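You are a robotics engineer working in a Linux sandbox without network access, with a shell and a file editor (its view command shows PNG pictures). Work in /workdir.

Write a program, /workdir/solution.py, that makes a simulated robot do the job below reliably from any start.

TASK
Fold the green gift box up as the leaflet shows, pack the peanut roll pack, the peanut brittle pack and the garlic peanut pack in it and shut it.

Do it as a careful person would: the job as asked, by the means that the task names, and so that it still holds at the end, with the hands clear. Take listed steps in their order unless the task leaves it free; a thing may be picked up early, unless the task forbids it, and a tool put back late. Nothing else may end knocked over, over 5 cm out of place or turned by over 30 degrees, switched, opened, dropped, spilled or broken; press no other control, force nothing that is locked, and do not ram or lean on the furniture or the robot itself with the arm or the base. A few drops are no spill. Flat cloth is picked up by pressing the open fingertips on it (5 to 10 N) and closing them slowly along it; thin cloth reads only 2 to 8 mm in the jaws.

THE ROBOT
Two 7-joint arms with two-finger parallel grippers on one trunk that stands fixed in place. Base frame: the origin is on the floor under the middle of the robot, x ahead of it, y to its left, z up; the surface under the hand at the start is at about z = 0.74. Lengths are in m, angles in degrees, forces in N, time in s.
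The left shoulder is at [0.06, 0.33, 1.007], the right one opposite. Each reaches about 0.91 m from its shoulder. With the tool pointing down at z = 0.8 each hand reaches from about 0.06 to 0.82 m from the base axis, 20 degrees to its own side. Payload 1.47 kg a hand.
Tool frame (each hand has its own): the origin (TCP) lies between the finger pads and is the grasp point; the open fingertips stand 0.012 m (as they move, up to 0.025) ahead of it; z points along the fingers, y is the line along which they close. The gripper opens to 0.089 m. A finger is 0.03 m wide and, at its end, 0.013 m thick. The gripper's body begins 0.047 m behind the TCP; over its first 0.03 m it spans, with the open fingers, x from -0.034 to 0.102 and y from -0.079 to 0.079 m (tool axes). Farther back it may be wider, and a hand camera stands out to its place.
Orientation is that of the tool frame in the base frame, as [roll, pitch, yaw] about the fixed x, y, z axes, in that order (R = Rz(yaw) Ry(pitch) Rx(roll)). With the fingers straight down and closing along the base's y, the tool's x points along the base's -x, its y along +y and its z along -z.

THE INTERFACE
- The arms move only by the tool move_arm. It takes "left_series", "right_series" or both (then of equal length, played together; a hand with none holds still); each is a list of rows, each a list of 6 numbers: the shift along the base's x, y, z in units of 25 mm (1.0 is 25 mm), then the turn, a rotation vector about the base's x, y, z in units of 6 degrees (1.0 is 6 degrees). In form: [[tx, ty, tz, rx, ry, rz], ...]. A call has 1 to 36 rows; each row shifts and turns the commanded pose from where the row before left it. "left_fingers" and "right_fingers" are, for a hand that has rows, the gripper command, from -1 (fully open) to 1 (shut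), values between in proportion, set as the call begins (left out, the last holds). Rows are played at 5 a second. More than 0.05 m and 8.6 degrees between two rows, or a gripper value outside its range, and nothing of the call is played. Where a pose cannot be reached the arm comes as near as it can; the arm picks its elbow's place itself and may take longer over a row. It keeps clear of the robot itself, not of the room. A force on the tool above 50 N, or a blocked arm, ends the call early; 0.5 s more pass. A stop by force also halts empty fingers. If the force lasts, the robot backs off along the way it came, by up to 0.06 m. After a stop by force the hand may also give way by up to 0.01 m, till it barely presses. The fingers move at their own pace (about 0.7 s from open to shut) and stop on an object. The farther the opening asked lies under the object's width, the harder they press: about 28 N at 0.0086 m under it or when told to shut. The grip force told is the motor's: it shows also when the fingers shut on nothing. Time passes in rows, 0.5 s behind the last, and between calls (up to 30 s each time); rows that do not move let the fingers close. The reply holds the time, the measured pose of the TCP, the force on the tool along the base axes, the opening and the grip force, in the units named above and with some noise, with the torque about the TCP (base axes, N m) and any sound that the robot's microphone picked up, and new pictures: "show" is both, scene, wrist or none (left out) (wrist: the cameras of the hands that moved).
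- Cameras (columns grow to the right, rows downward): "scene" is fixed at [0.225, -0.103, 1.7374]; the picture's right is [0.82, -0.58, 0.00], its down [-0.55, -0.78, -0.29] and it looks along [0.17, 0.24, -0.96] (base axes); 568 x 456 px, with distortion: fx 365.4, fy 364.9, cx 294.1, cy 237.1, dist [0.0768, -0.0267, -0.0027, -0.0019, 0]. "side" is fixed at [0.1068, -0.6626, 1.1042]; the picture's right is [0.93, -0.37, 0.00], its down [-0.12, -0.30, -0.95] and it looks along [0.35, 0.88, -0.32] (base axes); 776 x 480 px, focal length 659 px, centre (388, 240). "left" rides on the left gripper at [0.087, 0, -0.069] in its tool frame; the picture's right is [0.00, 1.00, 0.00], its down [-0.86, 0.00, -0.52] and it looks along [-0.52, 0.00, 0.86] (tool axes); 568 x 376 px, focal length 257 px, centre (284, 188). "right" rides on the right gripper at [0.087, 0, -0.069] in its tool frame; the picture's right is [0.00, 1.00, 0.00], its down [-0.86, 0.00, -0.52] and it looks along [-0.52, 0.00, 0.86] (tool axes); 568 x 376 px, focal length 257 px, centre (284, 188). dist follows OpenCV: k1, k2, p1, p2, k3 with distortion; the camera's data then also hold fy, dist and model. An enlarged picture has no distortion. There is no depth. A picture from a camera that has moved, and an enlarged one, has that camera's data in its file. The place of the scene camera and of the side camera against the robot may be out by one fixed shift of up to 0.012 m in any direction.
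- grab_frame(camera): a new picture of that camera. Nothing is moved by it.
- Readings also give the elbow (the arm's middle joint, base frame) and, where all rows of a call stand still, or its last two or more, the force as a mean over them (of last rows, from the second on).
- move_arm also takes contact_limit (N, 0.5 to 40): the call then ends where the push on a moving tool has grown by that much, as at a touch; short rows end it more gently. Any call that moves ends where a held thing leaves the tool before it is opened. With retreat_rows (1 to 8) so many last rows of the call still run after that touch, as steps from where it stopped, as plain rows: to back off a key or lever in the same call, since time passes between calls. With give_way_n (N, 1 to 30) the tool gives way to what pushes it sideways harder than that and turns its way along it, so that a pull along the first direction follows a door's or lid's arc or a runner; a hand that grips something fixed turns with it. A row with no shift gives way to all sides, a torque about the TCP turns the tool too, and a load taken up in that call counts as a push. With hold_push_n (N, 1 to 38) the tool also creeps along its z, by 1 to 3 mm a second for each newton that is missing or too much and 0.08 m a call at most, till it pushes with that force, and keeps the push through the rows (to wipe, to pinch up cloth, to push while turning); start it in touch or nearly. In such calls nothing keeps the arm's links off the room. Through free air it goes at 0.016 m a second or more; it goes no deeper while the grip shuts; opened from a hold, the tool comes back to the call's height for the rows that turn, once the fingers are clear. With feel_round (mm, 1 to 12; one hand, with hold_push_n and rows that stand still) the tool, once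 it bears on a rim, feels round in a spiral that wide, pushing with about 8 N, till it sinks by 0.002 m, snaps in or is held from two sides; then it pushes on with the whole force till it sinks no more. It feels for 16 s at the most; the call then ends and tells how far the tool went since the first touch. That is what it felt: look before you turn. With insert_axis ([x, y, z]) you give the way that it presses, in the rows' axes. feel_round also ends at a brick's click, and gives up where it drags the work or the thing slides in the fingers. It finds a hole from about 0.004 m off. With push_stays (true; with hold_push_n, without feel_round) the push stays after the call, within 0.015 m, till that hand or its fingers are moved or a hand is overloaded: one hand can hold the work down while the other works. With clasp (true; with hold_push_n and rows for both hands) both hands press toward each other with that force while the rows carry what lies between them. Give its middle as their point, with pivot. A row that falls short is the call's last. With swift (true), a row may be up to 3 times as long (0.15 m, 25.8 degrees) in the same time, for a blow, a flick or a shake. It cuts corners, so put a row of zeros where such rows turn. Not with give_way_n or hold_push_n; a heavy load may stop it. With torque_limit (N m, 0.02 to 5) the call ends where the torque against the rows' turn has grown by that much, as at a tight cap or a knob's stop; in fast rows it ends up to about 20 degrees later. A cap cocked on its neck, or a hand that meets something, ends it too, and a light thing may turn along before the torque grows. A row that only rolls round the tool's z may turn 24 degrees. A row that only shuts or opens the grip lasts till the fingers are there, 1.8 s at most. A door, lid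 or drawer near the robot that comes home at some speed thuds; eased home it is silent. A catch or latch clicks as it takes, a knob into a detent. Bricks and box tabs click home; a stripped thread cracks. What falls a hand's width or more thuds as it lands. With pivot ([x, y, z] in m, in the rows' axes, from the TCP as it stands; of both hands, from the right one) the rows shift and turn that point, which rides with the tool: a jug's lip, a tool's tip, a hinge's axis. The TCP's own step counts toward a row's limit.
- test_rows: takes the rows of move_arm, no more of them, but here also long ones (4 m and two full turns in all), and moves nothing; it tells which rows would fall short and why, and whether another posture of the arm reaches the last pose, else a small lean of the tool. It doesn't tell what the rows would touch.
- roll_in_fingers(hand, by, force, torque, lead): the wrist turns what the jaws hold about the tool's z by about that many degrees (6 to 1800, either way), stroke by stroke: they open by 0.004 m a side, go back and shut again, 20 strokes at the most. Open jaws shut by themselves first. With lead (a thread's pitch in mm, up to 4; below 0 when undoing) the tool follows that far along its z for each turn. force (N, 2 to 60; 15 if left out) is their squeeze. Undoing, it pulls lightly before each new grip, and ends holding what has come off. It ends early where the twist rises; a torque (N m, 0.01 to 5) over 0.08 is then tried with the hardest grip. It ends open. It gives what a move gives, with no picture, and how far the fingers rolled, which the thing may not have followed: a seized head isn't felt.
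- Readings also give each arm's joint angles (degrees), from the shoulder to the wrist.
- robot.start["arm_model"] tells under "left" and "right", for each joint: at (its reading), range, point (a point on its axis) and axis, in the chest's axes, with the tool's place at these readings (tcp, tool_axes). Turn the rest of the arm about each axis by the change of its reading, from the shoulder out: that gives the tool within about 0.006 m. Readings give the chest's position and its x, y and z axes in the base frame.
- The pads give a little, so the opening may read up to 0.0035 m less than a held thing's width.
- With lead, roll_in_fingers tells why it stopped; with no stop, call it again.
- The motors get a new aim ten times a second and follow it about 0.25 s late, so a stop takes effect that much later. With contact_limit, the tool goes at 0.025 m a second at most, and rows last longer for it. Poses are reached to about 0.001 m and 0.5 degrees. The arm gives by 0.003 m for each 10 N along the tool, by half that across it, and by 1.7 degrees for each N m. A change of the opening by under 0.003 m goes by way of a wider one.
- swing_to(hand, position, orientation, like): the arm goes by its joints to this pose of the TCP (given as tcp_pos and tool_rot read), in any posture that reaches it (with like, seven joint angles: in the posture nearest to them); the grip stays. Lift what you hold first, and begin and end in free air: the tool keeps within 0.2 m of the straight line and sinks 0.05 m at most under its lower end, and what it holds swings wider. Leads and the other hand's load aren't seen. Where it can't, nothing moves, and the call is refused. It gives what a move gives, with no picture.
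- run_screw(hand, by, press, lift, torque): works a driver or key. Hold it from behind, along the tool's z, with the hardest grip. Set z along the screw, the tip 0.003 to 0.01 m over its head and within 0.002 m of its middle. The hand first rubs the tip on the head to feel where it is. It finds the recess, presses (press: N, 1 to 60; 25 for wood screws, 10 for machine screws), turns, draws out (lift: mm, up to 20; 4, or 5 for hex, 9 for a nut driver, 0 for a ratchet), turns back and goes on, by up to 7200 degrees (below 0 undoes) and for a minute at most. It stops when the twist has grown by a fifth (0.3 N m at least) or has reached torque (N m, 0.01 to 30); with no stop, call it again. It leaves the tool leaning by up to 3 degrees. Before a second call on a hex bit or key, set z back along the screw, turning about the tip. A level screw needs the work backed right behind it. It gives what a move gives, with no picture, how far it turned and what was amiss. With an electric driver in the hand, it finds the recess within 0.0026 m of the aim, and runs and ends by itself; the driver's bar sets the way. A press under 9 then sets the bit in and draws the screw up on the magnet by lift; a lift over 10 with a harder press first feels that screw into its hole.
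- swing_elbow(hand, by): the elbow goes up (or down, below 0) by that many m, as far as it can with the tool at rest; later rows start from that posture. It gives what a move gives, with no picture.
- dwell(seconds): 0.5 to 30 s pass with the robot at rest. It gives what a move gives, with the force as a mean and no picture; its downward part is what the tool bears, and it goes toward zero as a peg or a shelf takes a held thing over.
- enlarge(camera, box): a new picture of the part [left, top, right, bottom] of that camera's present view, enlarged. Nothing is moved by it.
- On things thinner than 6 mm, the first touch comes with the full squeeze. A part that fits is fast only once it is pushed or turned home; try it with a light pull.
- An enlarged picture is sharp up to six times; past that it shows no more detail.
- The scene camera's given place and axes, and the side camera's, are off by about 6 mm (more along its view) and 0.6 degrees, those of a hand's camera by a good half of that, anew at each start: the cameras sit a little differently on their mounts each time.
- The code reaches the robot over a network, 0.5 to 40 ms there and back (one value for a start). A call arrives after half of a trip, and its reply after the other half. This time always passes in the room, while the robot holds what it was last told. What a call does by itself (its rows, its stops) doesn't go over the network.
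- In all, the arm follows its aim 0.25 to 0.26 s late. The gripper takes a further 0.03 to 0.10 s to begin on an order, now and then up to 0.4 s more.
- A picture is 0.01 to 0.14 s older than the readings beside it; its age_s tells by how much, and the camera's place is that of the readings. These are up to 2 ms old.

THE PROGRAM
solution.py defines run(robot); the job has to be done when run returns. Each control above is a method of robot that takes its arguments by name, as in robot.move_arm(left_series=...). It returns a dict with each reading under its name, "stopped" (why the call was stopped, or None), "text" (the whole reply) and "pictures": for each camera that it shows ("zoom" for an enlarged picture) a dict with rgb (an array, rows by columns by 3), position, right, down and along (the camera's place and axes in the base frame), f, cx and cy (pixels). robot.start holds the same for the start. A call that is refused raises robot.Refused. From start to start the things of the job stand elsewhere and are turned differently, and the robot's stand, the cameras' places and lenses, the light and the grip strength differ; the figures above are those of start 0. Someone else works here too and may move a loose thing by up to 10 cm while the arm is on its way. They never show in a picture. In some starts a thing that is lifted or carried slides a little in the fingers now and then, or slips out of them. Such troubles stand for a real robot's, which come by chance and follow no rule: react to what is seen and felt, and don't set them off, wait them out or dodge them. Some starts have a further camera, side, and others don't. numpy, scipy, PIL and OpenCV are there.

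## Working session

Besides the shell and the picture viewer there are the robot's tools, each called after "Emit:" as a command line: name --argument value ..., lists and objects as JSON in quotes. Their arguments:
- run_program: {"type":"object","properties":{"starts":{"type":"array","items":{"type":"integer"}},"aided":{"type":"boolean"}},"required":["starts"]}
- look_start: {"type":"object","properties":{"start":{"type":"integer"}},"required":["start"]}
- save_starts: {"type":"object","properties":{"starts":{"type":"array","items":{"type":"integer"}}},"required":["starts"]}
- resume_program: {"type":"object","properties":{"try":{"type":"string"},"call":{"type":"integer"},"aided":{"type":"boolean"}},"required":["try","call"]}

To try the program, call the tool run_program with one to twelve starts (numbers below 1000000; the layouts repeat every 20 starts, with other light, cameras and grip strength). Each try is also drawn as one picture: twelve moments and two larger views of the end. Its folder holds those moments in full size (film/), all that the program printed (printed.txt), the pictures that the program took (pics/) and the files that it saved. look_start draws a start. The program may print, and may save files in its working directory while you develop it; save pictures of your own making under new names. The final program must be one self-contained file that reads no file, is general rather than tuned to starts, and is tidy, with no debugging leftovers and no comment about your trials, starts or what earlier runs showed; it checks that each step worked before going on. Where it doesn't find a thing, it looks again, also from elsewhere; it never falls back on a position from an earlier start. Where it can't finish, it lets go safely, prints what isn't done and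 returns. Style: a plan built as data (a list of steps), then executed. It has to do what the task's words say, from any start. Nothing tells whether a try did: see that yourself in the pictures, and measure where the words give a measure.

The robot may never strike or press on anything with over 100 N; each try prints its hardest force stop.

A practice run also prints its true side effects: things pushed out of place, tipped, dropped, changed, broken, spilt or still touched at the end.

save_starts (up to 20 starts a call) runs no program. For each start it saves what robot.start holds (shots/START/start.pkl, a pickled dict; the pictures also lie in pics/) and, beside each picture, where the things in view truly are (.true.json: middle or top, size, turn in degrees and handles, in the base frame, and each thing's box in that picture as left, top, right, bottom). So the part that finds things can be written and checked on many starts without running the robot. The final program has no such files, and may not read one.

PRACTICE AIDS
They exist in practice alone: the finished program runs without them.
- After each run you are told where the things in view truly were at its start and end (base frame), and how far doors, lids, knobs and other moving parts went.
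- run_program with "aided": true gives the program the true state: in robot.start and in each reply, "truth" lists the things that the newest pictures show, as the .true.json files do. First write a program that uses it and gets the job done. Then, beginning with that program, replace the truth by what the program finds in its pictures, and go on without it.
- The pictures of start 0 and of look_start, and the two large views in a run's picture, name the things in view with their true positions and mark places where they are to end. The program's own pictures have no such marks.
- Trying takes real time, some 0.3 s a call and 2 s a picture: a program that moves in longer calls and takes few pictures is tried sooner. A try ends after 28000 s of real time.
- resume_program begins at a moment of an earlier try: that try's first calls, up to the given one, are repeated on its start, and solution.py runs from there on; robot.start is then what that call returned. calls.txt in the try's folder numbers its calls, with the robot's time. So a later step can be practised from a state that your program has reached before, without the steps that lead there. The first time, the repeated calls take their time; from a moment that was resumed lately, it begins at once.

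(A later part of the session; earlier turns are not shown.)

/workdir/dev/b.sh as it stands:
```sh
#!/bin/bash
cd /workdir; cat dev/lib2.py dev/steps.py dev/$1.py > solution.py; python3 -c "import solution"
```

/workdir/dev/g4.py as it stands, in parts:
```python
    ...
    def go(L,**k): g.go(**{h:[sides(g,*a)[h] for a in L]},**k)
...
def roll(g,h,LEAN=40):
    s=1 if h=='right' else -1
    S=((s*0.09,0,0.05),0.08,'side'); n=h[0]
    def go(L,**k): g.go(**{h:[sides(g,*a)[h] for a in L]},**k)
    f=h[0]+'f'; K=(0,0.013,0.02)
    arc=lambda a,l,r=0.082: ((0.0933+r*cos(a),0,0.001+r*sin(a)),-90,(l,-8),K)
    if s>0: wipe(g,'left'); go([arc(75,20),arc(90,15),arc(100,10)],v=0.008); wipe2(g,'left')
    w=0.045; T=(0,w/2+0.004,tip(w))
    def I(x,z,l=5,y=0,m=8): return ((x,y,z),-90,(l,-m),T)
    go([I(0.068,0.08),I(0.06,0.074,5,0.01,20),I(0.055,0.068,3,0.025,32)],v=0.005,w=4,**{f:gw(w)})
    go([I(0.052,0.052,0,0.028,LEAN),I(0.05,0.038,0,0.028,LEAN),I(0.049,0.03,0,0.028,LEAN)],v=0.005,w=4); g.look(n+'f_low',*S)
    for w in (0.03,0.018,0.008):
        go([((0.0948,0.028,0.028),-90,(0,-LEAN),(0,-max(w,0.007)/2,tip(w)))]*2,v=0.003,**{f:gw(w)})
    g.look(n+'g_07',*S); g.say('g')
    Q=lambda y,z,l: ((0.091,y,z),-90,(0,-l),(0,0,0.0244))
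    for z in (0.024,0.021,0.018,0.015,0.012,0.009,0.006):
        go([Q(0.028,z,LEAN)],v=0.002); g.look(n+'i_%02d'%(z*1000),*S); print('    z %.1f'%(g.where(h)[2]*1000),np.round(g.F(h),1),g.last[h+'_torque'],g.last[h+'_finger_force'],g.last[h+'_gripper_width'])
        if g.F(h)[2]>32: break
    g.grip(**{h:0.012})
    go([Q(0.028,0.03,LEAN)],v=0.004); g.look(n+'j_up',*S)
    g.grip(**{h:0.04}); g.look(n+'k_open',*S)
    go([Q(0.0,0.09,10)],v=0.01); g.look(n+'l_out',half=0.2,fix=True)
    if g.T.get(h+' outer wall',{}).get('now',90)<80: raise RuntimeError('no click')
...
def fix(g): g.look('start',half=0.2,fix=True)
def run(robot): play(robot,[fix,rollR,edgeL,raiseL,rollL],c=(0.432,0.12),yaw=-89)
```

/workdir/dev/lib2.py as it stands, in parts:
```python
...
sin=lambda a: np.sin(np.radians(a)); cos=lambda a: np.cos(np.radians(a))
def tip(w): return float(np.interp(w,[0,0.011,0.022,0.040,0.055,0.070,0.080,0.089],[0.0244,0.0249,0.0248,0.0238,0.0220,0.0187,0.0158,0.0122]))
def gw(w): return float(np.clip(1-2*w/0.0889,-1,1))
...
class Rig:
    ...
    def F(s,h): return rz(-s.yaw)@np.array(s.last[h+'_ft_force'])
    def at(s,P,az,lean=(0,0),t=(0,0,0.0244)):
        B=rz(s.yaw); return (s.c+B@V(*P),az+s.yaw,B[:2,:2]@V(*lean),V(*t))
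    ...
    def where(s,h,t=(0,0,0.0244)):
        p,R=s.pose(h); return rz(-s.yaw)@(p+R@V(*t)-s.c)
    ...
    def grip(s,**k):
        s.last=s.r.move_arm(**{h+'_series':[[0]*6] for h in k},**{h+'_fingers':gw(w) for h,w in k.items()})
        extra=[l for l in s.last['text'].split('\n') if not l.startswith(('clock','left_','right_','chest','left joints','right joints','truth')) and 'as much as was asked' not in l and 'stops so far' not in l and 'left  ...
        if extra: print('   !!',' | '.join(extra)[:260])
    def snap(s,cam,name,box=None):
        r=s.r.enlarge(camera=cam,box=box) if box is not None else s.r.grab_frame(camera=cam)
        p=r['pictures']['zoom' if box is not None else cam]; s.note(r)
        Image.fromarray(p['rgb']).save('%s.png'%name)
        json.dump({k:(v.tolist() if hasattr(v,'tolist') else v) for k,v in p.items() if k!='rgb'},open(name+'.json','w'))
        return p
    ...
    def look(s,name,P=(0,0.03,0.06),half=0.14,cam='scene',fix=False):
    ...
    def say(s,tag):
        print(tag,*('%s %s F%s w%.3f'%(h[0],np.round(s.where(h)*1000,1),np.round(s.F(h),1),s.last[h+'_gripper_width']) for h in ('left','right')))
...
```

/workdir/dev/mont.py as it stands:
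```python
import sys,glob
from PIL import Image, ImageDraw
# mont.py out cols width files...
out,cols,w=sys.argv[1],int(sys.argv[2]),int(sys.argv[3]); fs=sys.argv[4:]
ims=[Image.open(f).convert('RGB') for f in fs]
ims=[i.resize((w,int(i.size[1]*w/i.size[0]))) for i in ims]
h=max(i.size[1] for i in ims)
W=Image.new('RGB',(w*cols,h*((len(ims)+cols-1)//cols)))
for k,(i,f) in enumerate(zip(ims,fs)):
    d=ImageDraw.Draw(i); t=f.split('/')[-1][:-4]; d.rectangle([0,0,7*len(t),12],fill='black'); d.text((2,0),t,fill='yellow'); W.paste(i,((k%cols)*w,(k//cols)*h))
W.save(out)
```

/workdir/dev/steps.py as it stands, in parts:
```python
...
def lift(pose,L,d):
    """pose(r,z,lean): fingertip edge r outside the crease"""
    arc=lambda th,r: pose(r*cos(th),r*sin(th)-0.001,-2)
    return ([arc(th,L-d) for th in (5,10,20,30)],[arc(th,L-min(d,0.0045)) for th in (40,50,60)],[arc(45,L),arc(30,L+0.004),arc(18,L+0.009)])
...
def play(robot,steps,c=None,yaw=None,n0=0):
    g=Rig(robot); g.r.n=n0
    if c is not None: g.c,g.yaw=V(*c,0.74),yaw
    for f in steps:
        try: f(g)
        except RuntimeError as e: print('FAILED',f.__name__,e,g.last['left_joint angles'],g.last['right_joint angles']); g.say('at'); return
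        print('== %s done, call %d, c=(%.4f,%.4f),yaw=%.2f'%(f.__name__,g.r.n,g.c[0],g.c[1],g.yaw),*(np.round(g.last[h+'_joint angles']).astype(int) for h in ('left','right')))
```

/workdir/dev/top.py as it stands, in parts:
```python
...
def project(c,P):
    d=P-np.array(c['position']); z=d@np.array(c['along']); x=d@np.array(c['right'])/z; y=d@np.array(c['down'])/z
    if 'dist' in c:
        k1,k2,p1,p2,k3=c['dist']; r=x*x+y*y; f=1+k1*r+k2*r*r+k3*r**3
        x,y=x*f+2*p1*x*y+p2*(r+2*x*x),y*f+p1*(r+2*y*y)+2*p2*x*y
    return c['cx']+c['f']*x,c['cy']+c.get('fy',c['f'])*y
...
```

Emit:
resume_program --try "038_start25" --call 166 --aided true

```text
start 25: the program ran to its end; ended at 329 s after 51 calls; force stops 0; side effects: gb left front ear is still touched; picture: runs/039_start25/film.png
truly, at the start (base frame, m): green gift box middle [0.468, 0.118, 0.741], turned -73.0 degrees; peanut roll pack middle [0.457, -0.369, 0.754], turned -22.0 degrees; green gift box inside top [0.472, 0.119, 0.742], turned -73.0 degrees; peanut brittle pack middle [0.491, -0.294, 0.754], turned -25.0 degrees; garlic peanut pack middle [0.524, -0.219, 0.754], turned -28.0 degrees; green gift box right outer wall middle [0.503, 0.001, 0.741], turned to -0.0 degrees (shut 90.0, open 0.0); green gift box front wall middle [0.39, 0.095, 0.741], turned to 0.0 degrees (shut 90.0, open 0.0); green gift box right front ear middle [0.423, -0.014, 0.741], turned to -0.0 degrees (shut 90.0, open 0.0); green gift box right wall top middle [0.511, -0.028, 0.741], turned to 0.0 degrees (shut 90.0, open 0.0); green gift box back wall middle [0.547, 0.141, 0.741], turned to -0.0 degrees (shut 90.0, open 0.0); green gift box right back ear middle [0.577, 0.031, 0.741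], turned to 0.0 degrees (shut 90.0, open 0.0); snack tray middle [0.491, -0.294, 0.746], turned -24.0 degrees; green gift box right inner wall middle [0.52, -0.057, 0.741], turned to 0.0 degrees (shut 90.0, open 0.0); green gift box left front ear middle [0.358, 0.205, 0.741], turned to -0.0 degrees (shut 90.0, open 0.0); green gift box left outer wall middle [0.433, 0.235, 0.741], turned to -0.0 degrees (shut 90.0, open 0.0); green gift box lid middle [0.624, 0.164, 0.741], turned to -0.0 degrees (shut 90.0, open 0.0)
truly, at the end (base frame, m): green gift box middle [0.448, 0.129, 0.741], turned -92.0 degrees; peanut roll pack middle [0.457, -0.369, 0.754], turned -22.0 degrees; green gift box inside top [0.452, 0.129, 0.742], turned -92.0 degrees; peanut brittle pack middle [0.491, -0.294, 0.754], turned -25.0 degrees; garlic peanut pack middle [0.524, -0.219, 0.754], turned -28.0 degrees; green gift box left front ear middle [0.422, 0.224, 0.767], turned to 83.9 degrees (shut 90.0, open 0.0); green gift box right inner wall middle [0.444, 0.028, 0.797], turned to 75.5 degrees (shut 90.0, open 0.0); green gift box right wall top middle [0.443, 0.001, 0.789], turned to 39.3 degrees (shut 90.0, open 0.0); green gift box left outer wall middle [0.453, 0.251, 0.741], turned to 0.6 degrees (shut 90.0, open 0.0); green gift box right outer wall middle [0.444, 0.018, 0.764], turned to 51.8 degrees (shut 90.0, open 0.0); green gift box right front ear middle [0.415, 0.039, 0.767], turned to 88.6 degrees (shut 90.0, open 0.0); green gift box left wall top middle [0.454, 0.282, 0.741], turned to -0.2 degrees (shut 90.0, open 0.0); green gift box left back ear middle [0.533, 0.24, 0.741], turned to 0.4 degrees (shut 90.0, open 0.0); green gift box front wall middle [0.395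, 0.131, 0.769], turned to 91.8 degrees (shut 90.0, open 0.0); green gift box left inner wall middle [0.455, 0.312, 0.741], turned to -0.3 degrees (shut 90.0, open 0.0); green gift box right back ear middle [0.524, 0.012, 0.741], turned to 0.1 degrees (shut 90.0, open 0.0)
truly, parts that move: green gift box right outer wall turns from 90 (shut) to 0 (open) degrees: -0 at the start, -0.2 to 90.5 on the way, 51.8 at the end; green gift box front wall turns from 90 (shut) to 0 (open) degrees: 0 at the start, 0 to 148.4 on the way, 91.8 at the end; green gift box right front ear turns from 90 (shut) to 0 (open) degrees: -0 at the start, -9.2 to 172 on the way, 88.6 at the end; green gift box right wall top turns from 90 (shut) to 0 (open) degrees: 0 at the start, 0 to 74.2 on the way, 39.3 at the end; green gift box back wall turns from 90 (shut) to 0 (open) degrees: -0 at the start, -0 to 0.5 on the way, -0 at the end; green gift box right back ear turns from 90 (shut) to 0 (open) degrees: 0 at the start, 0 to 1.3 on the way, 0.1 at the end; green gift box right inner wall turns from 90 (shut) to 0 (open) degrees: 0 at the start, 0 to 140.3 on the way, 75.5 at the end; green gift box left front ear turns from 90 (shut) to 0 (open) degrees: -0 at the start, -9.2 to 172 on the way, 83.9 at the end
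1219),yaw=-89.70 [ -64   43   97  132  -49   65 -118] [ -52   51   78  139  -71   28 -104]
 > w0 FW=78 LFE=86 RFE=87 RIW=35 ROW=35 | off -8.7 0.1 yaw -1.3 z 0 tilt 0 | F [1.3 0.1 2.5] [ 0.3 -0.2  0. ]
 > w1 FW=92 LFE=86 RFE=89 RIW=46 ROW=87 RWT=5 | off -2.1 2.5 yaw 1.8 z 0 tilt 0 | F [-1.3 -0.6  8.8] [-0.3  0.1  0.6]
 > rf_low FW=92 LFE=86 RFE=90 RIW=127 ROW=90 RWT=10 | off 0.2 0.5 yaw 0.1 z 0 tilt 0 | F [-0.8 -1.1  9.3] [-0.3  0.7  0.2]
 > rg_07 FW=92 LFE=87 RFE=90 RIW=131 ROW=90 RWT=44 | off 0.7 -0.0 yaw -0.2 z 0 tilt 0 | F [-0.3 -1.2  9.1] [-1.6 -0.6 -0.2]
g l [-85.1  -1.4  50.6] F[-0.3 -1.2  9.1] w0.053 r [90.6 26.8 27.4] F[-1.6 -0.6 -0.2] w0.009
 > ri_24 FW=92 LFE=87 RFE=90 RIW=129 ROW=90 RWT=48 | off 0.7 0.3 yaw -0.1 z 0 tilt 0 | F [-0.1 -0.6  9.6] [ 0.8 -1.   3.8]
    z 26.8 [ 0.8 -1.   3.8] [0.0, 0.01, -0.01] 2.5 0.0079
 > ri_21 FW=92 LFE=87 RFE=90 RIW=127 ROW=90 RWT=51 | off 0.7 0.3 yaw -0.1 z 0 tilt 0 | F [0.3 1.1 3.7] [ 1.  -0.2  3.2]
    z 22.7 [ 1.  -0.2  3.2] [-0.01, 0.03, 0.0] 1.7 0.0075
 > ri_18 FW=92 LFE=87 RFE=90 RIW=124 ROW=90 RWT=54 | off 0.2 0.5 yaw 0.1 z 0 tilt 0 | F [-0.7  1.   3.4] [ 4.1 -2.2 11.1]
    z 21.8 [ 4.1 -2.2 11.1] [-0.1, 0.25, 0.0] 1.9 0.0072
 > ri_15 FW=91 LFE=87 RFE=90 RIW=115 ROW=90 RWT=64 | off 0.2 0.5 yaw 0.1 z 0 tilt 0 | F [-0.4  0.8  1.9] [ 1.7 -0.4 13.1]
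    z 21.1 [ 1.7 -0.4 13.1] [-0.13, 0.42, -0.1] 2.2 0.0072
 > ri_12 FW=91 LFE=87 RFE=90 RIW=105 ROW=90 RWT=74 | off 0.1 0.0 yaw 0.3 z 0 tilt 0 | F [-0.4  0.6  3.2] [ 4.  -2.2 17.2]
    z 20.1 [ 4.  -2.2 17.2] [-0.09, 0.49, -0.05] 3.2 0.0072
 > ri_09 FW=91 LFE=87 RFE=90 RIW=105 ROW=90 RWT=74 | off 0.0 0.0 yaw 0.3 z 0 tilt 0 | F [-0.2  0.6  3.6] [ 7.4 -2.5 23.7]
    z 19.8 [ 7.4 -2.5 23.7] [-0.16, 0.82, -0.03] 2.9 0.0079
 > ri_06 FW=91 LFE=87 RFE=90 RIW=105 ROW=90 RWT=74 | off -0.2 -0.2 yaw 0.4 z 0 tilt 0 | F [-1.6  0.4  3.4] [10.2 -5.7 28.7]
    z 19.2 [10.2 -5.7 28.7] [-0.06, 1.04, 0.05] 2.9 0.0079
 > rj_up FW=92 LFE=87 RFE=90 RIW=114 ROW=90 RWT=60 | off 0.7 -1.7 yaw -0.2 z 1 tilt 0 | F [-0.2  1.1  2.4] [-0.9 -0.8  0.2]
 > rk_open FW=92 LFE=87 RFE=89 RIW=103 ROW=88 RWT=52 | off 0.8 -1.6 yaw -0.2 z 0 tilt 0 | F [0.2 1.  3.3] [-0.2  0.7  0.8]
 > rl_out FW=92 LFE=84 RFE=89 RIW=76 ROW=52 RWT=39 | off 3.4 -6.8 yaw -3.1 z 0 tilt 0 | F [-0.1  0.8  3.6] [0.7 0.2 0.2]
FAILED rollR no click [-119.4, -5.5, 135.7, 140.1, 6.6, 36.9, 101.5] [-15.4, 40.7, 70.7, 113.1, -56.3, 58.1, -98.9]
at l [-88.    0.9  51.8] F[-0.1  0.8  3.6] w0.052 r [86.3 12.  90.2] F[0.7 0.2 0.2] w0.040
```

```bash
cd /workdir; python3 - <<'E'
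s=open('dev/g4.py').read()
s=s.replace("""    for z in (0.024,0.021,0.018,0.015,0.012,0.009,0.006):
""","""    for z in (0.02,0.015,0.012,0.011,0.009,0.006):
        if z==0.011: g.grip(**{h:0.0})
""")
s=s.replace("def run(robot): play(robot,[fix,rollR","""def close(g):
    for n,(x,y) in dict(slot=(-0.088,-0.02),tab=(-0.2,-0.02)).items():
        g.go(left=[g.at((x,y+0.0,0.15),-180,(0,0)),g.at((x+0.11,y,0.09),-180,(31,0))] if n=='slot' else g.at((x+0.11,y,0.09),-180,(31,0))) if 0 else None
    g.go(left=g.at((-0.14,0.02,0.09),-90,(0,0))); g.snap('left','c0'); g.snap('left','c1',[150,60,420,240]); print(g.c,g.yaw)
def run(robot): play(robot,[fix,close,rollR""")
open('dev/g4.py','w').write(s)
E
dev/b.sh g4
```

```text
(no output)
```

Emit:
resume_program --try "038_start25" --call 166 --aided true

```text
start 25: the program ran to its end; ended at 397 s after 108 calls; force stops 0; side effects: gb is still touched; gb right inner is still touched; picture: runs/040_start25/film.png
truly, at the start (base frame, m): green gift box middle [0.468, 0.118, 0.741], turned -73.0 degrees; peanut roll pack middle [0.457, -0.369, 0.754], turned -22.0 degrees; green gift box inside top [0.472, 0.119, 0.742], turned -73.0 degrees; peanut brittle pack middle [0.491, -0.294, 0.754], turned -25.0 degrees; garlic peanut pack middle [0.524, -0.219, 0.754], turned -28.0 degrees; green gift box right outer wall middle [0.503, 0.001, 0.741], turned to -0.0 degrees (shut 90.0, open 0.0); green gift box front wall middle [0.39, 0.095, 0.741], turned to 0.0 degrees (shut 90.0, open 0.0); green gift box right front ear middle [0.423, -0.014, 0.741], turned to -0.0 degrees (shut 90.0, open 0.0); green gift box right wall top middle [0.511, -0.028, 0.741], turned to 0.0 degrees (shut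 90.0, open 0.0); green gift box back wall middle [0.547, 0.141, 0.741], turned to -0.0 degrees (shut 90.0, open 0.0); green gift box right back ear middle [0.577, 0.031, 0.741], turned to 0.0 degrees (shut 90.0, open 0.0); snack tray middle [0.491, -0.294, 0.746], turned -24.0 degrees; green gift box right inner wall middle [0.52, -0.057, 0.741], turned to 0.0 degrees (shut 90.0, open 0.0); green gift box left front ear middle [0.358, 0.205, 0.741], turned to -0.0 degrees (shut 90.0, open 0.0); green gift box left outer wall middle [0.433, 0.235, 0.741], turned to -0.0 degrees (shut 90.0, open 0.0); green gift box lid middle [0.624, 0.164, 0.741], turned to -0.0 degrees (shut 90.0, open 0.0)
truly, at the end (base frame, m): green gift box middle [0.449, 0.065, 0.741], turned -86.0 degrees; peanut roll pack middle [0.457, -0.369, 0.754], turned -22.0 degrees; green gift box inside top [0.453, 0.066, 0.742], turned -86.0 degrees; peanut brittle pack middle [0.491, -0.294, 0.754], turned -25.0 degrees; garlic peanut pack middle [0.524, -0.219, 0.754], turned -28.0 degrees; green gift box right inner wall middle [0.452, 0.021, 0.767], turned to 73.4 degrees (shut 90.0, open 0.0); green gift box right wall top middle [0.453, 0.004, 0.79], turned to 43.0 degrees (shut 90.0, open 0.0); green gift box front wall middle [0.375, 0.061, 0.759], turned to 40.4 degrees (shut 90.0, open 0.0); green gift box back wall middle [0.531, 0.071, 0.741], turned to 0.0 degrees (shut 90.0, open 0.0); green gift box left outer wall middle [0.442, 0.187, 0.741], turned to 0.2 degrees (shut 90.0, open 0.0); green gift box right outer wall middle [0.455, -0.013, 0.766], turned to 121.2 degrees (shut 90.0, open 0.0); green gift box left front ear middle [0.385, 0.154, 0.776], turned to 86.8 degrees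 (shut 90.0, open 0.0); green gift box left wall top middle [0.44, 0.218, 0.741], turned to 0.1 degrees (shut 90.0, open 0.0); green gift box left inner wall middle [0.438, 0.248, 0.741], turned to 0.1 degrees (shut 90.0, open 0.0); green gift box right front ear middle [0.392, -0.014, 0.772], turned to 131.8 degrees (shut 90.0, open 0.0); green gift box left back ear middle [0.522, 0.185, 0.741], turned to 0.3 degrees (shut 90.0, open 0.0)
truly, parts that move: green gift box right outer wall turns from 90 (shut) to 0 (open) degrees: -0 at the start, -0 to 132.4 on the way, 121.2 at the end; green gift box front wall turns from 90 (shut) to 0 (open) degrees: 0 at the start, 0 to 92.1 on the way, 40.4 at the end; green gift box right front ear turns from 90 (shut) to 0 (open) degrees: -0 at the start, -0 to 159 on the way, 131.8 at the end; green gift box right wall top turns from 90 (shut) to 0 (open) degrees: 0 at the start, 0 to 83.9 on the way, 43 at the end; green gift box back wall turns from 90 (shut) to 0 (open) degrees: -0 at the start, -0 to 0.1 on the way, 0 at the end; green gift box right back ear turns from 90 (shut) to 0 (open) degrees: 0 at the start, 0 to 0.2 on the way, 0.2 at the end; green gift box right inner wall turns from 90 (shut) to 0 (open) degrees: 0 at the start, 0 to 142.1 on the way, 73.4 at the end; green gift box left front ear turns from 90 (shut) to 0 (open) degrees: -0 at the start, -0 to 91.5 on the way, 86.8 at the end
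 0 tilt 0 | F [0.9 0.1 1. ] [ 0.3  0.2 -0.3]
   clasp d 15.0 f 0.8 n 4 [-199.3   -0.3    0.2] [ 45.2 -18.6  -1.5]
 > edgeL FW=70 LFE=87 RFE=154 RIW=14 ROW=118 RWT=60 | off 30.5 -7.2 yaw 2.4 z 0 tilt 0 | F [0.  0.  0.1] [-2.7  0.   6.5]
== edgeL done, call 78, c=(0.4477,0.1017),yaw=-87.11 [-95  44  91 139 -55  58 -56] [ -2  51  59 107 -64  55 -93]
== raiseL done, call 82, c=(0.4477,0.1017),yaw=-87.11 [ -78   62   96  144  -72   59 -112] [ -3  52  60 107 -65  55 -92]
 > lf_low FW=51 LFE=87 RFE=149 RIW=34 ROW=130 RWT=62 | off 30.7 0.8 yaw 0.6 z 0 tilt 0 | F [-13.9   5.4  21.1] [ 7.7 -1.8  6.6]
 > lg_07 FW=50 LFE=87 RFE=147 RIW=45 ROW=129 RWT=54 | off 30.8 -0.4 yaw 0.8 z 0 tilt 0 | F [ 1.   0.  -0.1] [0.4 0.2 5.2]
g l [-90.2  27.4  29. ] F[ 1.   0.  -0.1] w0.007 r [28.1  3.2 -1.4] F[0.4 0.2 5.2] w0.072
 > li_20 FW=50 LFE=87 RFE=147 RIW=45 ROW=129 RWT=54 | off 30.8 -0.4 yaw 0.8 z 0 tilt 0 | F [0.5 0.7 0.1] [-0.1  0.   4.8]
    z 20.8 [0.5 0.7 0.1] [0.0, -0.04, -0.01] 0.1 0.0074
 > li_15 FW=50 LFE=87 RFE=147 RIW=45 ROW=129 RWT=54 | off 30.8 -0.4 yaw 0.8 z 0 tilt 0 | F [ 0.2 -0.1  0.1] [-1.3  0.1  5.5]
    z 16.9 [ 0.2 -0.1  0.1] [-0.05, -0.03, 0.01] 0.0 0.0074
 > li_12 FW=50 LFE=87 RFE=147 RIW=46 ROW=129 RWT=52 | off 30.8 -0.5 yaw 0.8 z 0 tilt 0 | F [0.3 0.7 7.1] [-0.7 -0.4  6.1]
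    z 15.7 [0.3 0.7 7.1] [-0.18, 0.37, 0.03] 0.1 0.0074
 > li_11 FW=50 LFE=87 RFE=147 RIW=46 ROW=129 RWT=52 | off 30.8 -0.5 yaw 0.8 z 0 tilt 0 | F [-1.2  1.6  8.3] [-0.8  0.6  4.5]
    z 15.4 [-1.2  1.6  8.3] [-0.24, 0.4, 0.05] 17.6 0.0
 > li_09 FW=51 LFE=88 RFE=148 RIW=48 ROW=129 RWT=50 | off 31.0 -0.5 yaw 0.8 z 0 tilt 0 | F [-0.   3.  11.4] [-0.5 -0.1  4.8]
    z 14.8 [-0.   3.  11.4] [-0.29, 0.67, 0.08] 17.8 0.0
 > li_06 FW=53 LFE=89 RFE=150 RIW=50 ROW=129 RWT=48 | off 31.0 -0.5 yaw 0.8 z 0 tilt 0 | F [-1.2  4.5 16.3] [-0.6 -0.4  3.9]
    z 13.4 [-1.2  4.5 16.3] [-0.48, 1.02, 0.17] 17.2 0.0
 > lj_up FW=48 LFE=87 RFE=144 RIW=51 ROW=129 RWT=49 | off 31.0 -0.5 yaw 0.8 z 0 tilt 0 | F [-0.1 -0.2  0.1] [-0.7 -0.6  4.9]
 > lk_open FW=41 LFE=87 RFE=133 RIW=72 ROW=122 RWT=43 | off 35.8 -0.2 yaw 0.7 z 0 tilt 0 | F [-7.3  1.4  2.4] [ 5.8 -0.9  6.6]
   !! left hand out of reach, approached as far as the arm can: row 5 (row 5: the arm would meet the other arm; short by 0.008 m and 4.0 degrees)
FAILED rollL short [-75.2, 50.1, 96.2, 149.9, -89.2, 55.0, -93.2] [-3.4, 52.2, 59.4, 107.6, -65.4, 54.2, -92.1]
at l [-90.7  10.   64.9] F[-1.9 -0.6 -2.1] w0.039 r [28.2  4.2 -1.5] F[ 1.3 -1.   4.8] w0.070
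```

```bash
cd /workdir; head -28 runs/040_start25/printed.txt; python3 dev/mont.py v/m.png 2 800 runs/040_start25/c0.png runs/040_start25/c1.png
```

```text
 > start FW=74 LFE=88 RFE=87 RIW=36 ROW=40 RWT=2 | off -1.5 20.3 yaw -0.7 z 0 tilt 0 | F [-0.6  0.7 -0.2] [ 0.7 -0.6  0.3]
== fix done, call 2, c=(0.4523,0.1219),yaw=-89.70 [ -64   43   97  132  -49   65 -118] [ -52   51   78  139  -71   28 -104]
[0.4523 0.1219 0.74  ] -89.69752218695464
== close done, call 5, c=(0.4523,0.1219),yaw=-89.70 [ -76   48   93  133  -55   65 -130] [ -52   51   78  139  -71   28 -104]
 > w0 FW=74 LFE=88 RFE=87 RIW=35 ROW=35 RWT=2 | off -8.8 0.5 yaw -1.1 z 0 tilt 0 | F [-0.  -0.5  1.9] [-0.1 -0.2 -0.2]
 > w1 FW=92 LFE=89 RFE=89 RIW=48 ROW=86 RWT=6 | off -2.1 2.6 yaw 1.7 z 0 tilt 0 | F [-1.   0.1  5.8] [-0.5  0.9  0.6]
 > rf_low FW=92 LFE=89 RFE=90 RIW=127 ROW=90 RWT=9 | off 0.1 0.6 yaw 0.5 z 0 tilt 0 | F [-0.5  0.6  5.8] [-0.2 -1.   0.7]
 > rg_07 FW=92 LFE=91 RFE=90 RIW=131 ROW=90 RWT=43 | off 0.3 -0.1 yaw 0.3 z 0 tilt 0 | F [ 0.3 -0.2  5.9] [-2.6 -0.6  0. ]
g l [-85.2  -3.7  51.5] F[ 0.3 -0.2  5.9] w0.053 r [89.4 26.6 28.3] F[-2.6 -0.6  0. ] w0.009
 > ri_20 FW=92 LFE=91 RFE=90 RIW=126 ROW=90 RWT=53 | off -0.3 0.5 yaw 0.6 z 0 tilt 0 | F [ 0.5 -0.1  5.3] [ 5.3 -3.9 12. ]
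    z 26.4 [ 5.3 -3.9 12. ] [-0.14, -0.08, 0.02] 8.1 0.0066
 > ri_15 FW=92 LFE=92 RFE=90 RIW=125 ROW=90 RWT=54 | off -0.4 0.5 yaw 0.6 z 0 tilt 0 | F [ 1.3 -0.4  5.7] [ 2.9 -2.7 14.8]
    z 23.1 [ 2.9 -2.7 14.8] [-0.13, -0.13, 0.11] 8.7 0.0066
 > ri_12 FW=92 LFE=92 RFE=90 RIW=123 ROW=90 RWT=56 | off -0.5 0.5 yaw 0.7 z 0 tilt 0 | F [0.8 0.8 5.4] [ 5.1 -2.6 20.5]
    z 22.5 [ 5.1 -2.6 20.5] [-0.16, 0.12, 0.11] 8.7 0.0066
 > ri_11 FW=92 LFE=91 RFE=90 RIW=120 ROW=90 RWT=60 | off -0.7 0.5 yaw 0.6 z 0 tilt 0 | F [-0.9  0.4  5.7] [ 6.  -3.2 22.4]
    z 22.1 [ 6.  -3.2 22.4] [-0.2, 0.72, 0.65] 23.0 0.0066
 > ri_09 FW=92 LFE=92 RFE=90 RIW=120 ROW=90 RWT=60 | off -0.7 0.7 yaw 0.5 z 0 tilt 0 | F [-0.2  0.4  6.1] [ 5.8 -4.  27.2]
    z 22.0 [ 5.8 -4.  27.2] [-0.23, -0.3, -0.14] 22.7 0.0066
 > ri_06 FW=92 LFE=92 RFE=90 RIW=118 ROW=90 RWT=62 | off -0.6 1.0 yaw 0.6 z 0 tilt 0 | F [0.  0.8 5.1] [ 9.4 -6.  32.8]
    z 21.4 [ 9.4 -6.  32.8] [-0.28, -0.39, 0.07] 23.3 0.0066
 > rj_up FW=92 LFE=91 RFE=90 RIW=120 ROW=90 RWT=55 | off 0.0 0.2 yaw 0.1 z 0 tilt 0 | F [-0.4  0.4  6.1] [0.2 0.3 0.2]
 > rk_open FW=92 LFE=91 RFE=90 RIW=108 ROW=89 RWT=47 | off 0.0 0.2 yaw 0.1 z 0 tilt 0 | F [ 0.9 -0.1  5.8] [-0.8  0.4  0.3]
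 > rl_out FW=92 LFE=90 RFE=89 RIW=86 ROW=84 RWT=40 | off 0.5 -0.7 yaw -0.4 z 0 tilt 0 | F [-0.4 -0.3  5.1] [0.1 0.2 0.1]
== rollR done, call 52, c=(0.4547,0.1322),yaw=-89.52 [-116   -5  132  141    7   36  101] [-15  41  71 113 -57  58 -99]
 > preL FW=76 LFE=88 RFE=88 RIW=77 ROW=52 RWT=34 | off 0.0 0.0 yaw 0.0 z 0 tilt 0 | F [0.9 0.1 1. ] [ 0.3  0.2 -0.3]
   clasp d 15.0 f 0.8 n 4 [-199.3   -0.3    0.2] [ 45.2 -18.6  -1.5]
 > edgeL FW=70 LFE=87 RFE=154 RIW=14 ROW=118 RWT=60 | off 30.5 -7.2 yaw 2.4 z 0 tilt 0 | F [0.  0.  0.1] [-2.7  0.   6.5]
```

View /workdir/v/m.png

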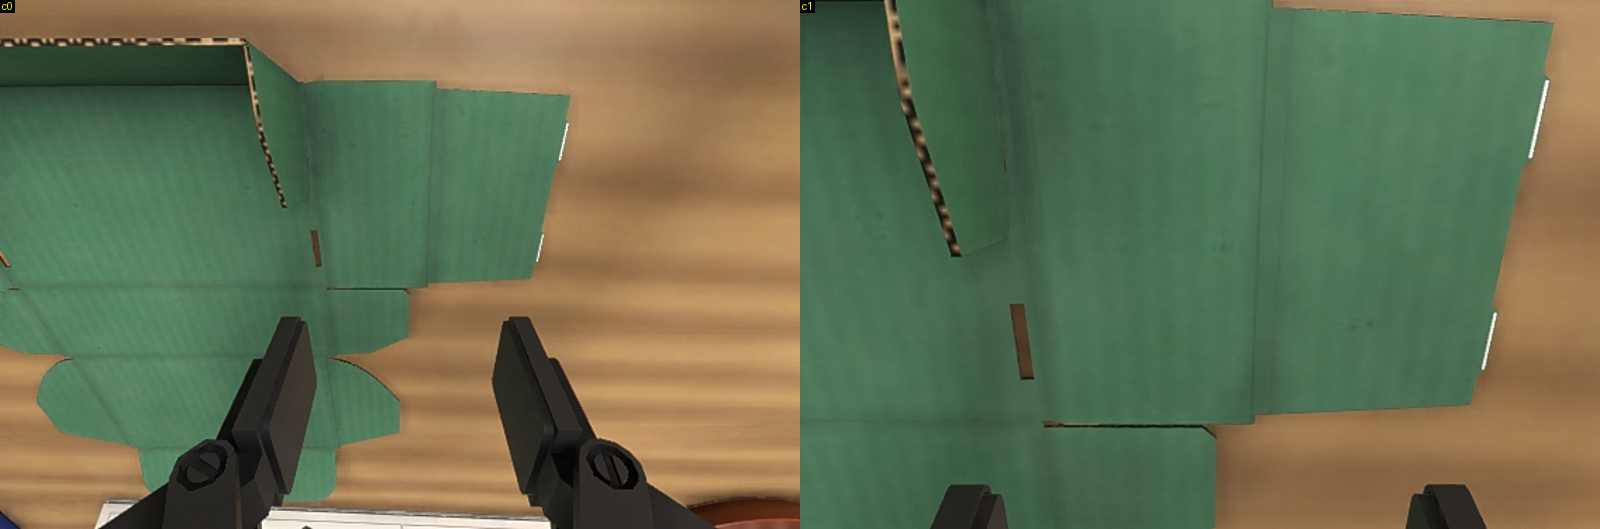

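```bash
cd /workdir; cat > dev/rect.py <<'E'
import json,sys,numpy as np,cv2
sys.path.insert(0,'dev'); from top import project
def rect(f,c,yaw,xr,yr,res,z=0.7415):
    cam=json.load(open(f+'.json')); im=cv2.imread(f+'.png')
    X,Y=np.meshgrid(np.arange(xr[0],xr[1],res),np.arange(yr[1],yr[0],-res))
    a=np.radians(yaw); P=np.stack([c[0]+np.cos(a)*X-np.sin(a)*Y,c[1]+np.sin(a)*X+np.cos(a)*Y,X*0+z],-1)
    u,v=project(cam,P); return cv2.remap(im,u.astype('f4')-0.5,v.astype('f4')-0.5,cv2.INTER_CUBIC)
if __name__=='__main__':
    xr=(-0.22,-0.075); yr=(-0.06,0.06); res=0.0001
    o=rect('runs/040_start25/c1',(0.4523,0.1219),-89.7,xr,yr,res)
    o=np.clip((o.astype(float)-40)*1.8,0,255).astype('u1')
    for x in np.arange(-0.22,-0.074,0.005):
        i=int(round((x-xr[0])/res)); cv2.line(o,(i,590),(i,610),(0,255,255)); 
        if round(x*1000)%10==0: cv2.putText(o,str(round(-x*1000)),(i-12,630),0,0.45,(0,255,255))
    for y in np.arange(-0.05,0.051,0.01):
        j=int(round((yr[1]-y)/res)); cv2.line(o,(0,j),(20,j),(0,255,255)); cv2.putText(o,str(round(y*1000)),(22,j+4),0,0.45,(0,255,255))
    cv2.imwrite('v/m.png',o)
E
python3 dev/rect.py
```

```text
(no output)
```

View /workdir/v/m.png

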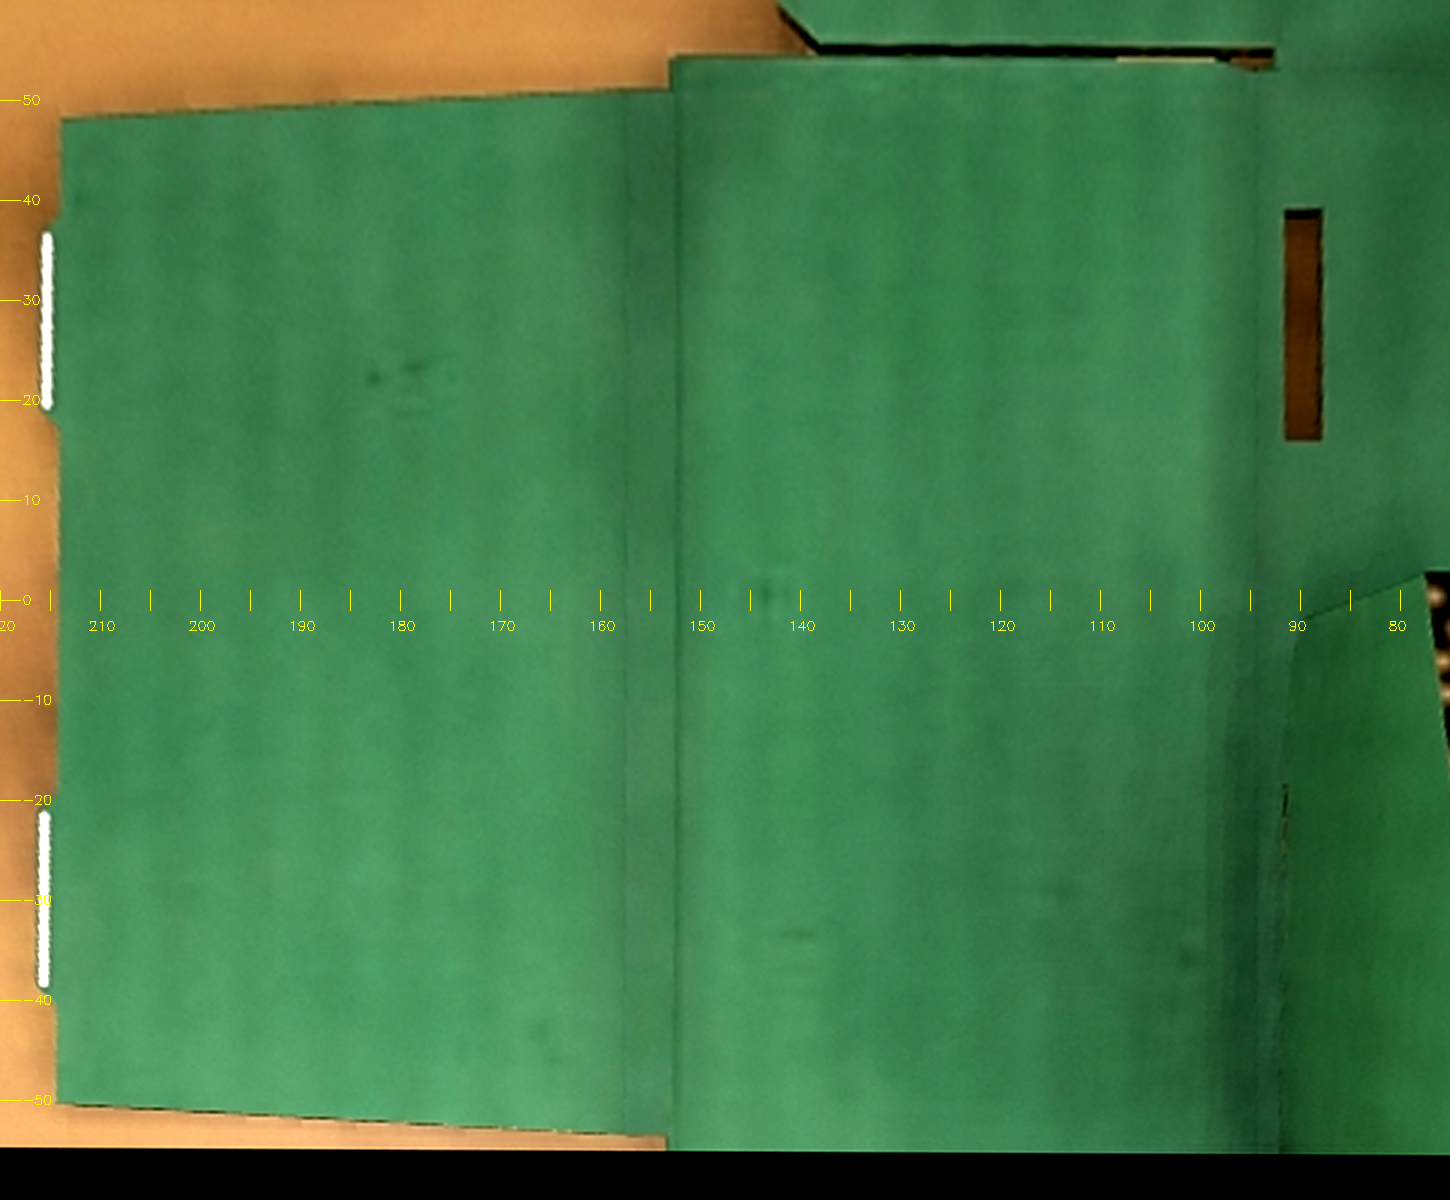

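```bash
cd /workdir
python3 - <<'E'
s=open('dev/g4.py').read()
a=s.index("    for w in (0.03,0.018,0.008):"); b=s.index("    g.grip(**{h:0.012})")
s=s[:a]+'''    TL=-4
    for w in (0.03,0.02,0.012):
        go([((0.0948,0.028,0.028),-90,(TL,-LEAN),(0,-w/2,tip(w)-0.025))]*2,v=0.003,**{f:gw(w)}) if 0 else go([((0.0965,0.028,0.028),-90,(TL*(w<0.025),-LEAN),(0,-w/2,tip(w)))]*2,v=0.003,**{f:gw(w)})
    g.look(n+'g_07',*S); g.say('g')
    Q=lambda y,z,l: ((0.0915,y,z),-90,(TL,-l),(0,0,0.0244))
    def rep(t): g.look(n+t,*S); print('    ',np.round(g.where(h)*1000,1),np.round(g.F(h),1),g.last[h+'_torque'],g.last[h+'_finger_force'],g.last[h+'_gripper_width'])
    for z in (0.02,0.016,0.013,0.011):
        go([Q(0.028,z,LEAN)],v=0.002); rep('i_%02d'%(z*1000))
    for w in (0.0088,0.0056): g.grip(**{h:w}); rep('w_%02d'%(w*1000))
    go([Q(0.028,0.008,LEAN)],v=0.002); rep('i_08')
'''+s[b:]
s=s.replace("[fix,close,rollR,edgeL,raiseL,rollL]","[fix,rollR]")
open('dev/g4.py','w').write(s)
E
dev/b.sh g4
```

```text
(no output)
```

Emit:
resume_program --try "038_start25" --call 166 --aided true

```text
start 25: the program ran to its end; ended at 331 s after 51 calls; force stops 0; side effects: gb left front ear is still touched; picture: runs/041_start25/film.png
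truly, at the start (base frame, m): green gift box middle [0.468, 0.118, 0.741], turned -73.0 degrees; peanut roll pack middle [0.457, -0.369, 0.754], turned -22.0 degrees; green gift box inside top [0.472, 0.119, 0.742], turned -73.0 degrees; peanut brittle pack middle [0.491, -0.294, 0.754], turned -25.0 degrees; garlic peanut pack middle [0.524, -0.219, 0.754], turned -28.0 degrees; green gift box right outer wall middle [0.503, 0.001, 0.741], turned to -0.0 degrees (shut 90.0, open 0.0); green gift box front wall middle [0.39, 0.095, 0.741], turned to 0.0 degrees (shut 90.0, open 0.0); green gift box right front ear middle [0.423, -0.014, 0.741], turned to -0.0 degrees (shut 90.0, open 0.0); green gift box right wall top middle [0.511, -0.028, 0.741], turned to 0.0 degrees (shut 90.0, open 0.0); green gift box back wall middle [0.547, 0.141, 0.741], turned to -0.0 degrees (shut 90.0, open 0.0); green gift box right back ear middle [0.577, 0.031, 0.741], turned to 0.0 degrees (shut 90.0, open 0.0); snack tray middle [0.491, -0.294, 0.746], turned -24.0 degrees; green gift box right inner wall middle [0.52, -0.057, 0.741], turned to 0.0 degrees (shut 90.0, open 0.0); green gift box left front ear middle [0.358, 0.205, 0.741], turned to -0.0 degrees (shut 90.0, open 0.0); green gift box left outer wall middle [0.433, 0.235, 0.741], turned to -0.0 degrees (shut 90.0, open 0.0); green gift box lid middle [0.624, 0.164, 0.741], turned to -0.0 degrees (shut 90.0, open 0.0)
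truly, at the end (base frame, m): green gift box middle [0.45, 0.128, 0.741], turned -91.0 degrees; peanut roll pack middle [0.457, -0.369, 0.754], turned -22.0 degrees; green gift box inside top [0.454, 0.128, 0.742], turned -91.0 degrees; peanut brittle pack middle [0.491, -0.294, 0.754], turned -25.0 degrees; garlic peanut pack middle [0.524, -0.219, 0.754], turned -28.0 degrees; green gift box left front ear middle [0.423, 0.223, 0.767], turned to 82.6 degrees (shut 90.0, open 0.0); green gift box right inner wall middle [0.448, 0.027, 0.797], turned to 78.5 degrees (shut 90.0, open 0.0); green gift box right wall top middle [0.447, 0.0, 0.788], turned to 36.6 degrees (shut 90.0, open 0.0); green gift box left outer wall middle [0.453, 0.25, 0.741], turned to 0.2 degrees (shut 90.0, open 0.0); green gift box right front ear middle [0.419, 0.038, 0.767], turned to 88.6 degrees (shut 90.0, open 0.0); green gift box right outer wall middle [0.448, 0.017, 0.764], turned to 51.8 degrees (shut 90.0, open 0.0); green gift box left wall top middle [0.454, 0.281, 0.741], turned to -0.1 degrees (shut 90.0, open 0.0); green gift box left back ear middle [0.533, 0.241, 0.741], turned to 1.0 degrees (shut 90.0, open 0.0); green gift box front wall middle [0.398, 0.13, 0.769], turned to 91.9 degrees (shut 90.0, open 0.0); green gift box left inner wall middle [0.454, 0.311, 0.741], turned to -0.2 degrees (shut 90.0, open 0.0); green gift box right back ear middle [0.528, 0.012, 0.741], turned to 0.1 degrees (shut 90.0, open 0.0)
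truly, parts that move: green gift box right outer wall turns from 90 (shut) to 0 (open) degrees: -0 at the start, -0 to 90.5 on the way, 51.8 at the end; green gift box front wall turns from 90 (shut) to 0 (open) degrees: 0 at the start, 0 to 91.9 on the way, 91.9 at the end; green gift box right front ear turns from 90 (shut) to 0 (open) degrees: -0 at the start, -0 to 92.4 on the way, 88.6 at the end; green gift box right wall top turns from 90 (shut) to 0 (open) degrees: 0 at the start, 0 to 67 on the way, 36.6 at the end; green gift box back wall turns from 90 (shut) to 0 (open) degrees: -0 at the start, -0.1 to -0 on the way, -0 at the end; green gift box right back ear turns from 90 (shut) to 0 (open) degrees: 0 at the start, 0 to 0.1 on the way, 0.1 at the end; green gift box right inner wall turns from 90 (shut) to 0 (open) degrees: 0 at the start, 0 to 141.9 on the way, 78.5 at the end; green gift box left front ear turns from 90 (shut) to 0 (open) degrees: -0 at the start, -0 to 87.7 on the way, 82.6 at the end
w0 FW=78 LFE=86 RFE=87 RIW=35 ROW=35 RWT=2 | off -8.5 0.4 yaw -1.1 z 0 tilt 0 | F [0.3 0.6 2.4] [ 0.3 -1.1  0.1]
 > w1 FW=92 LFE=86 RFE=89 RIW=46 ROW=88 RWT=5 | off -1.6 2.0 yaw 1.6 z 0 tilt 0 | F [-1.  -0.4  9.5] [ 1.1 -0.5  0.8]
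 > rf_low FW=92 LFE=86 RFE=90 RIW=126 ROW=90 RWT=10 | off -0.0 0.2 yaw 0.0 z 0 tilt 0 | F [-1.2 -0.5 10.6] [-0.2  0.   0.1]
 > rg_07 FW=92 LFE=86 RFE=90 RIW=132 ROW=90 RWT=39 | off 1.0 -0.2 yaw -0.5 z 1 tilt 0 | F [-0.9 -1.3  9. ] [-2.5 -0.9 -0.6]
g l [-84.9  -1.1  51.2] F[-0.9 -1.3  9. ] w0.053 r [89.9 27.6 28.1] F[-2.5 -0.9 -0.6] w0.013
 > ri_20 FW=92 LFE=86 RFE=90 RIW=129 ROW=90 RWT=45 | off 1.4 -0.1 yaw -0.3 z 0 tilt 0 | F [0.6 0.3 2.9] [ 1.2 -2.1  6.7]
     [91.  28.1 23. ] [ 1.2 -2.1  6.7] [0.07, 0.15, -0.01] 1.8 0.0122
 > ri_16 FW=92 LFE=86 RFE=90 RIW=128 ROW=90 RWT=46 | off 1.4 -0.1 yaw -0.3 z 0 tilt 0 | F [-0.5  1.   2.4] [ 3.2 -3.2 13.1]
     [90.9 27.8 22.1] [ 3.2 -3.2 13.1] [0.03, 0.4, 0.03] 2.2 0.0122
 > ri_13 FW=92 LFE=86 RFE=92 RIW=116 ROW=90 RWT=57 | off 1.4 -0.1 yaw -0.3 z 0 tilt 0 | F [0.1 1.7 2.4] [ 2.5 -1.8 16.9]
     [90.2 28.  21.4] [ 2.5 -1.8 16.9] [0.0, 0.59, -0.09] 3.7 0.0132
 > ri_11 FW=92 LFE=86 RFE=92 RIW=108 ROW=90 RWT=66 | off 1.1 -0.1 yaw -0.3 z 0 tilt 0 | F [-0.1  1.4  2.1] [ 3.2 -2.6 19.2]
     [90.  28.2 21. ] [ 3.2 -2.6 19.2] [-0.03, 0.53, -0.22] 4.5 0.0132
 > rw_08 FW=92 LFE=87 RFE=91 RIW=111 ROW=90 RWT=66 | off 0.5 -0.9 yaw 0.5 z 0 tilt 0 | F [-0.4  0.6  3. ] [ 4.5 -3.2 20.6]
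     [90.8 28.5 20.5] [ 4.5 -3.2 20.6] [-0.07, 0.65, -0.24] 5.4 0.0108
 > rw_05 FW=92 LFE=87 RFE=90 RIW=113 ROW=90 RWT=67 | off 0.2 -1.1 yaw 0.7 z 0 tilt 0 | F [-0.8 -1.5  3.3] [ 3.9 -3.7 20.6]
     [91.5 28.7 20.4] [ 3.9 -3.7 20.6] [-0.12, 0.53, -0.54] 9.4 0.0088
 > ri_08 FW=92 LFE=87 RFE=90 RIW=113 ROW=90 RWT=67 | off 0.0 -1.1 yaw 0.7 z 0 tilt 0 | F [-0.4 -1.2  2.8] [ 6.9 -4.3 25.6]
     [91.4 28.9 20.3] [ 6.9 -4.3 25.6] [-0.15, 0.77, -0.31] 9.7 0.0088
 > rj_up FW=92 LFE=87 RFE=90 RIW=118 ROW=90 RWT=56 | off 1.5 -1.5 yaw -0.1 z 1 tilt 1 | F [-0.7  0.   2.8] [-0.3 -0.4 -0.3]
 > rk_open FW=92 LFE=85 RFE=90 RIW=107 ROW=89 RWT=48 | off 1.5 -1.4 yaw -0.2 z 0 tilt 0 | F [ 1.  -0.8  3.6] [-1.5 -0.1 -0.2]
 > rl_out FW=92 LFE=83 RFE=89 RIW=78 ROW=52 RWT=37 | off 3.4 -4.4 yaw -2.1 z 0 tilt 0 | F [0.5 0.5 2.2] [-0.5 -0.1  0.8]
FAILED rollR no click [-120.1, -5.3, 136.5, 140.2, 6.3, 36.7, 101.7] [-11.3, 41.0, 69.2, 110.3, -56.6, 63.4, -98.1]
at l [-87.9   0.3  52. ] F[0.5 0.5 2.2] w0.052 r [87.4  7.4 90.4] F[-0.5 -0.1  0.8] w0.040
```

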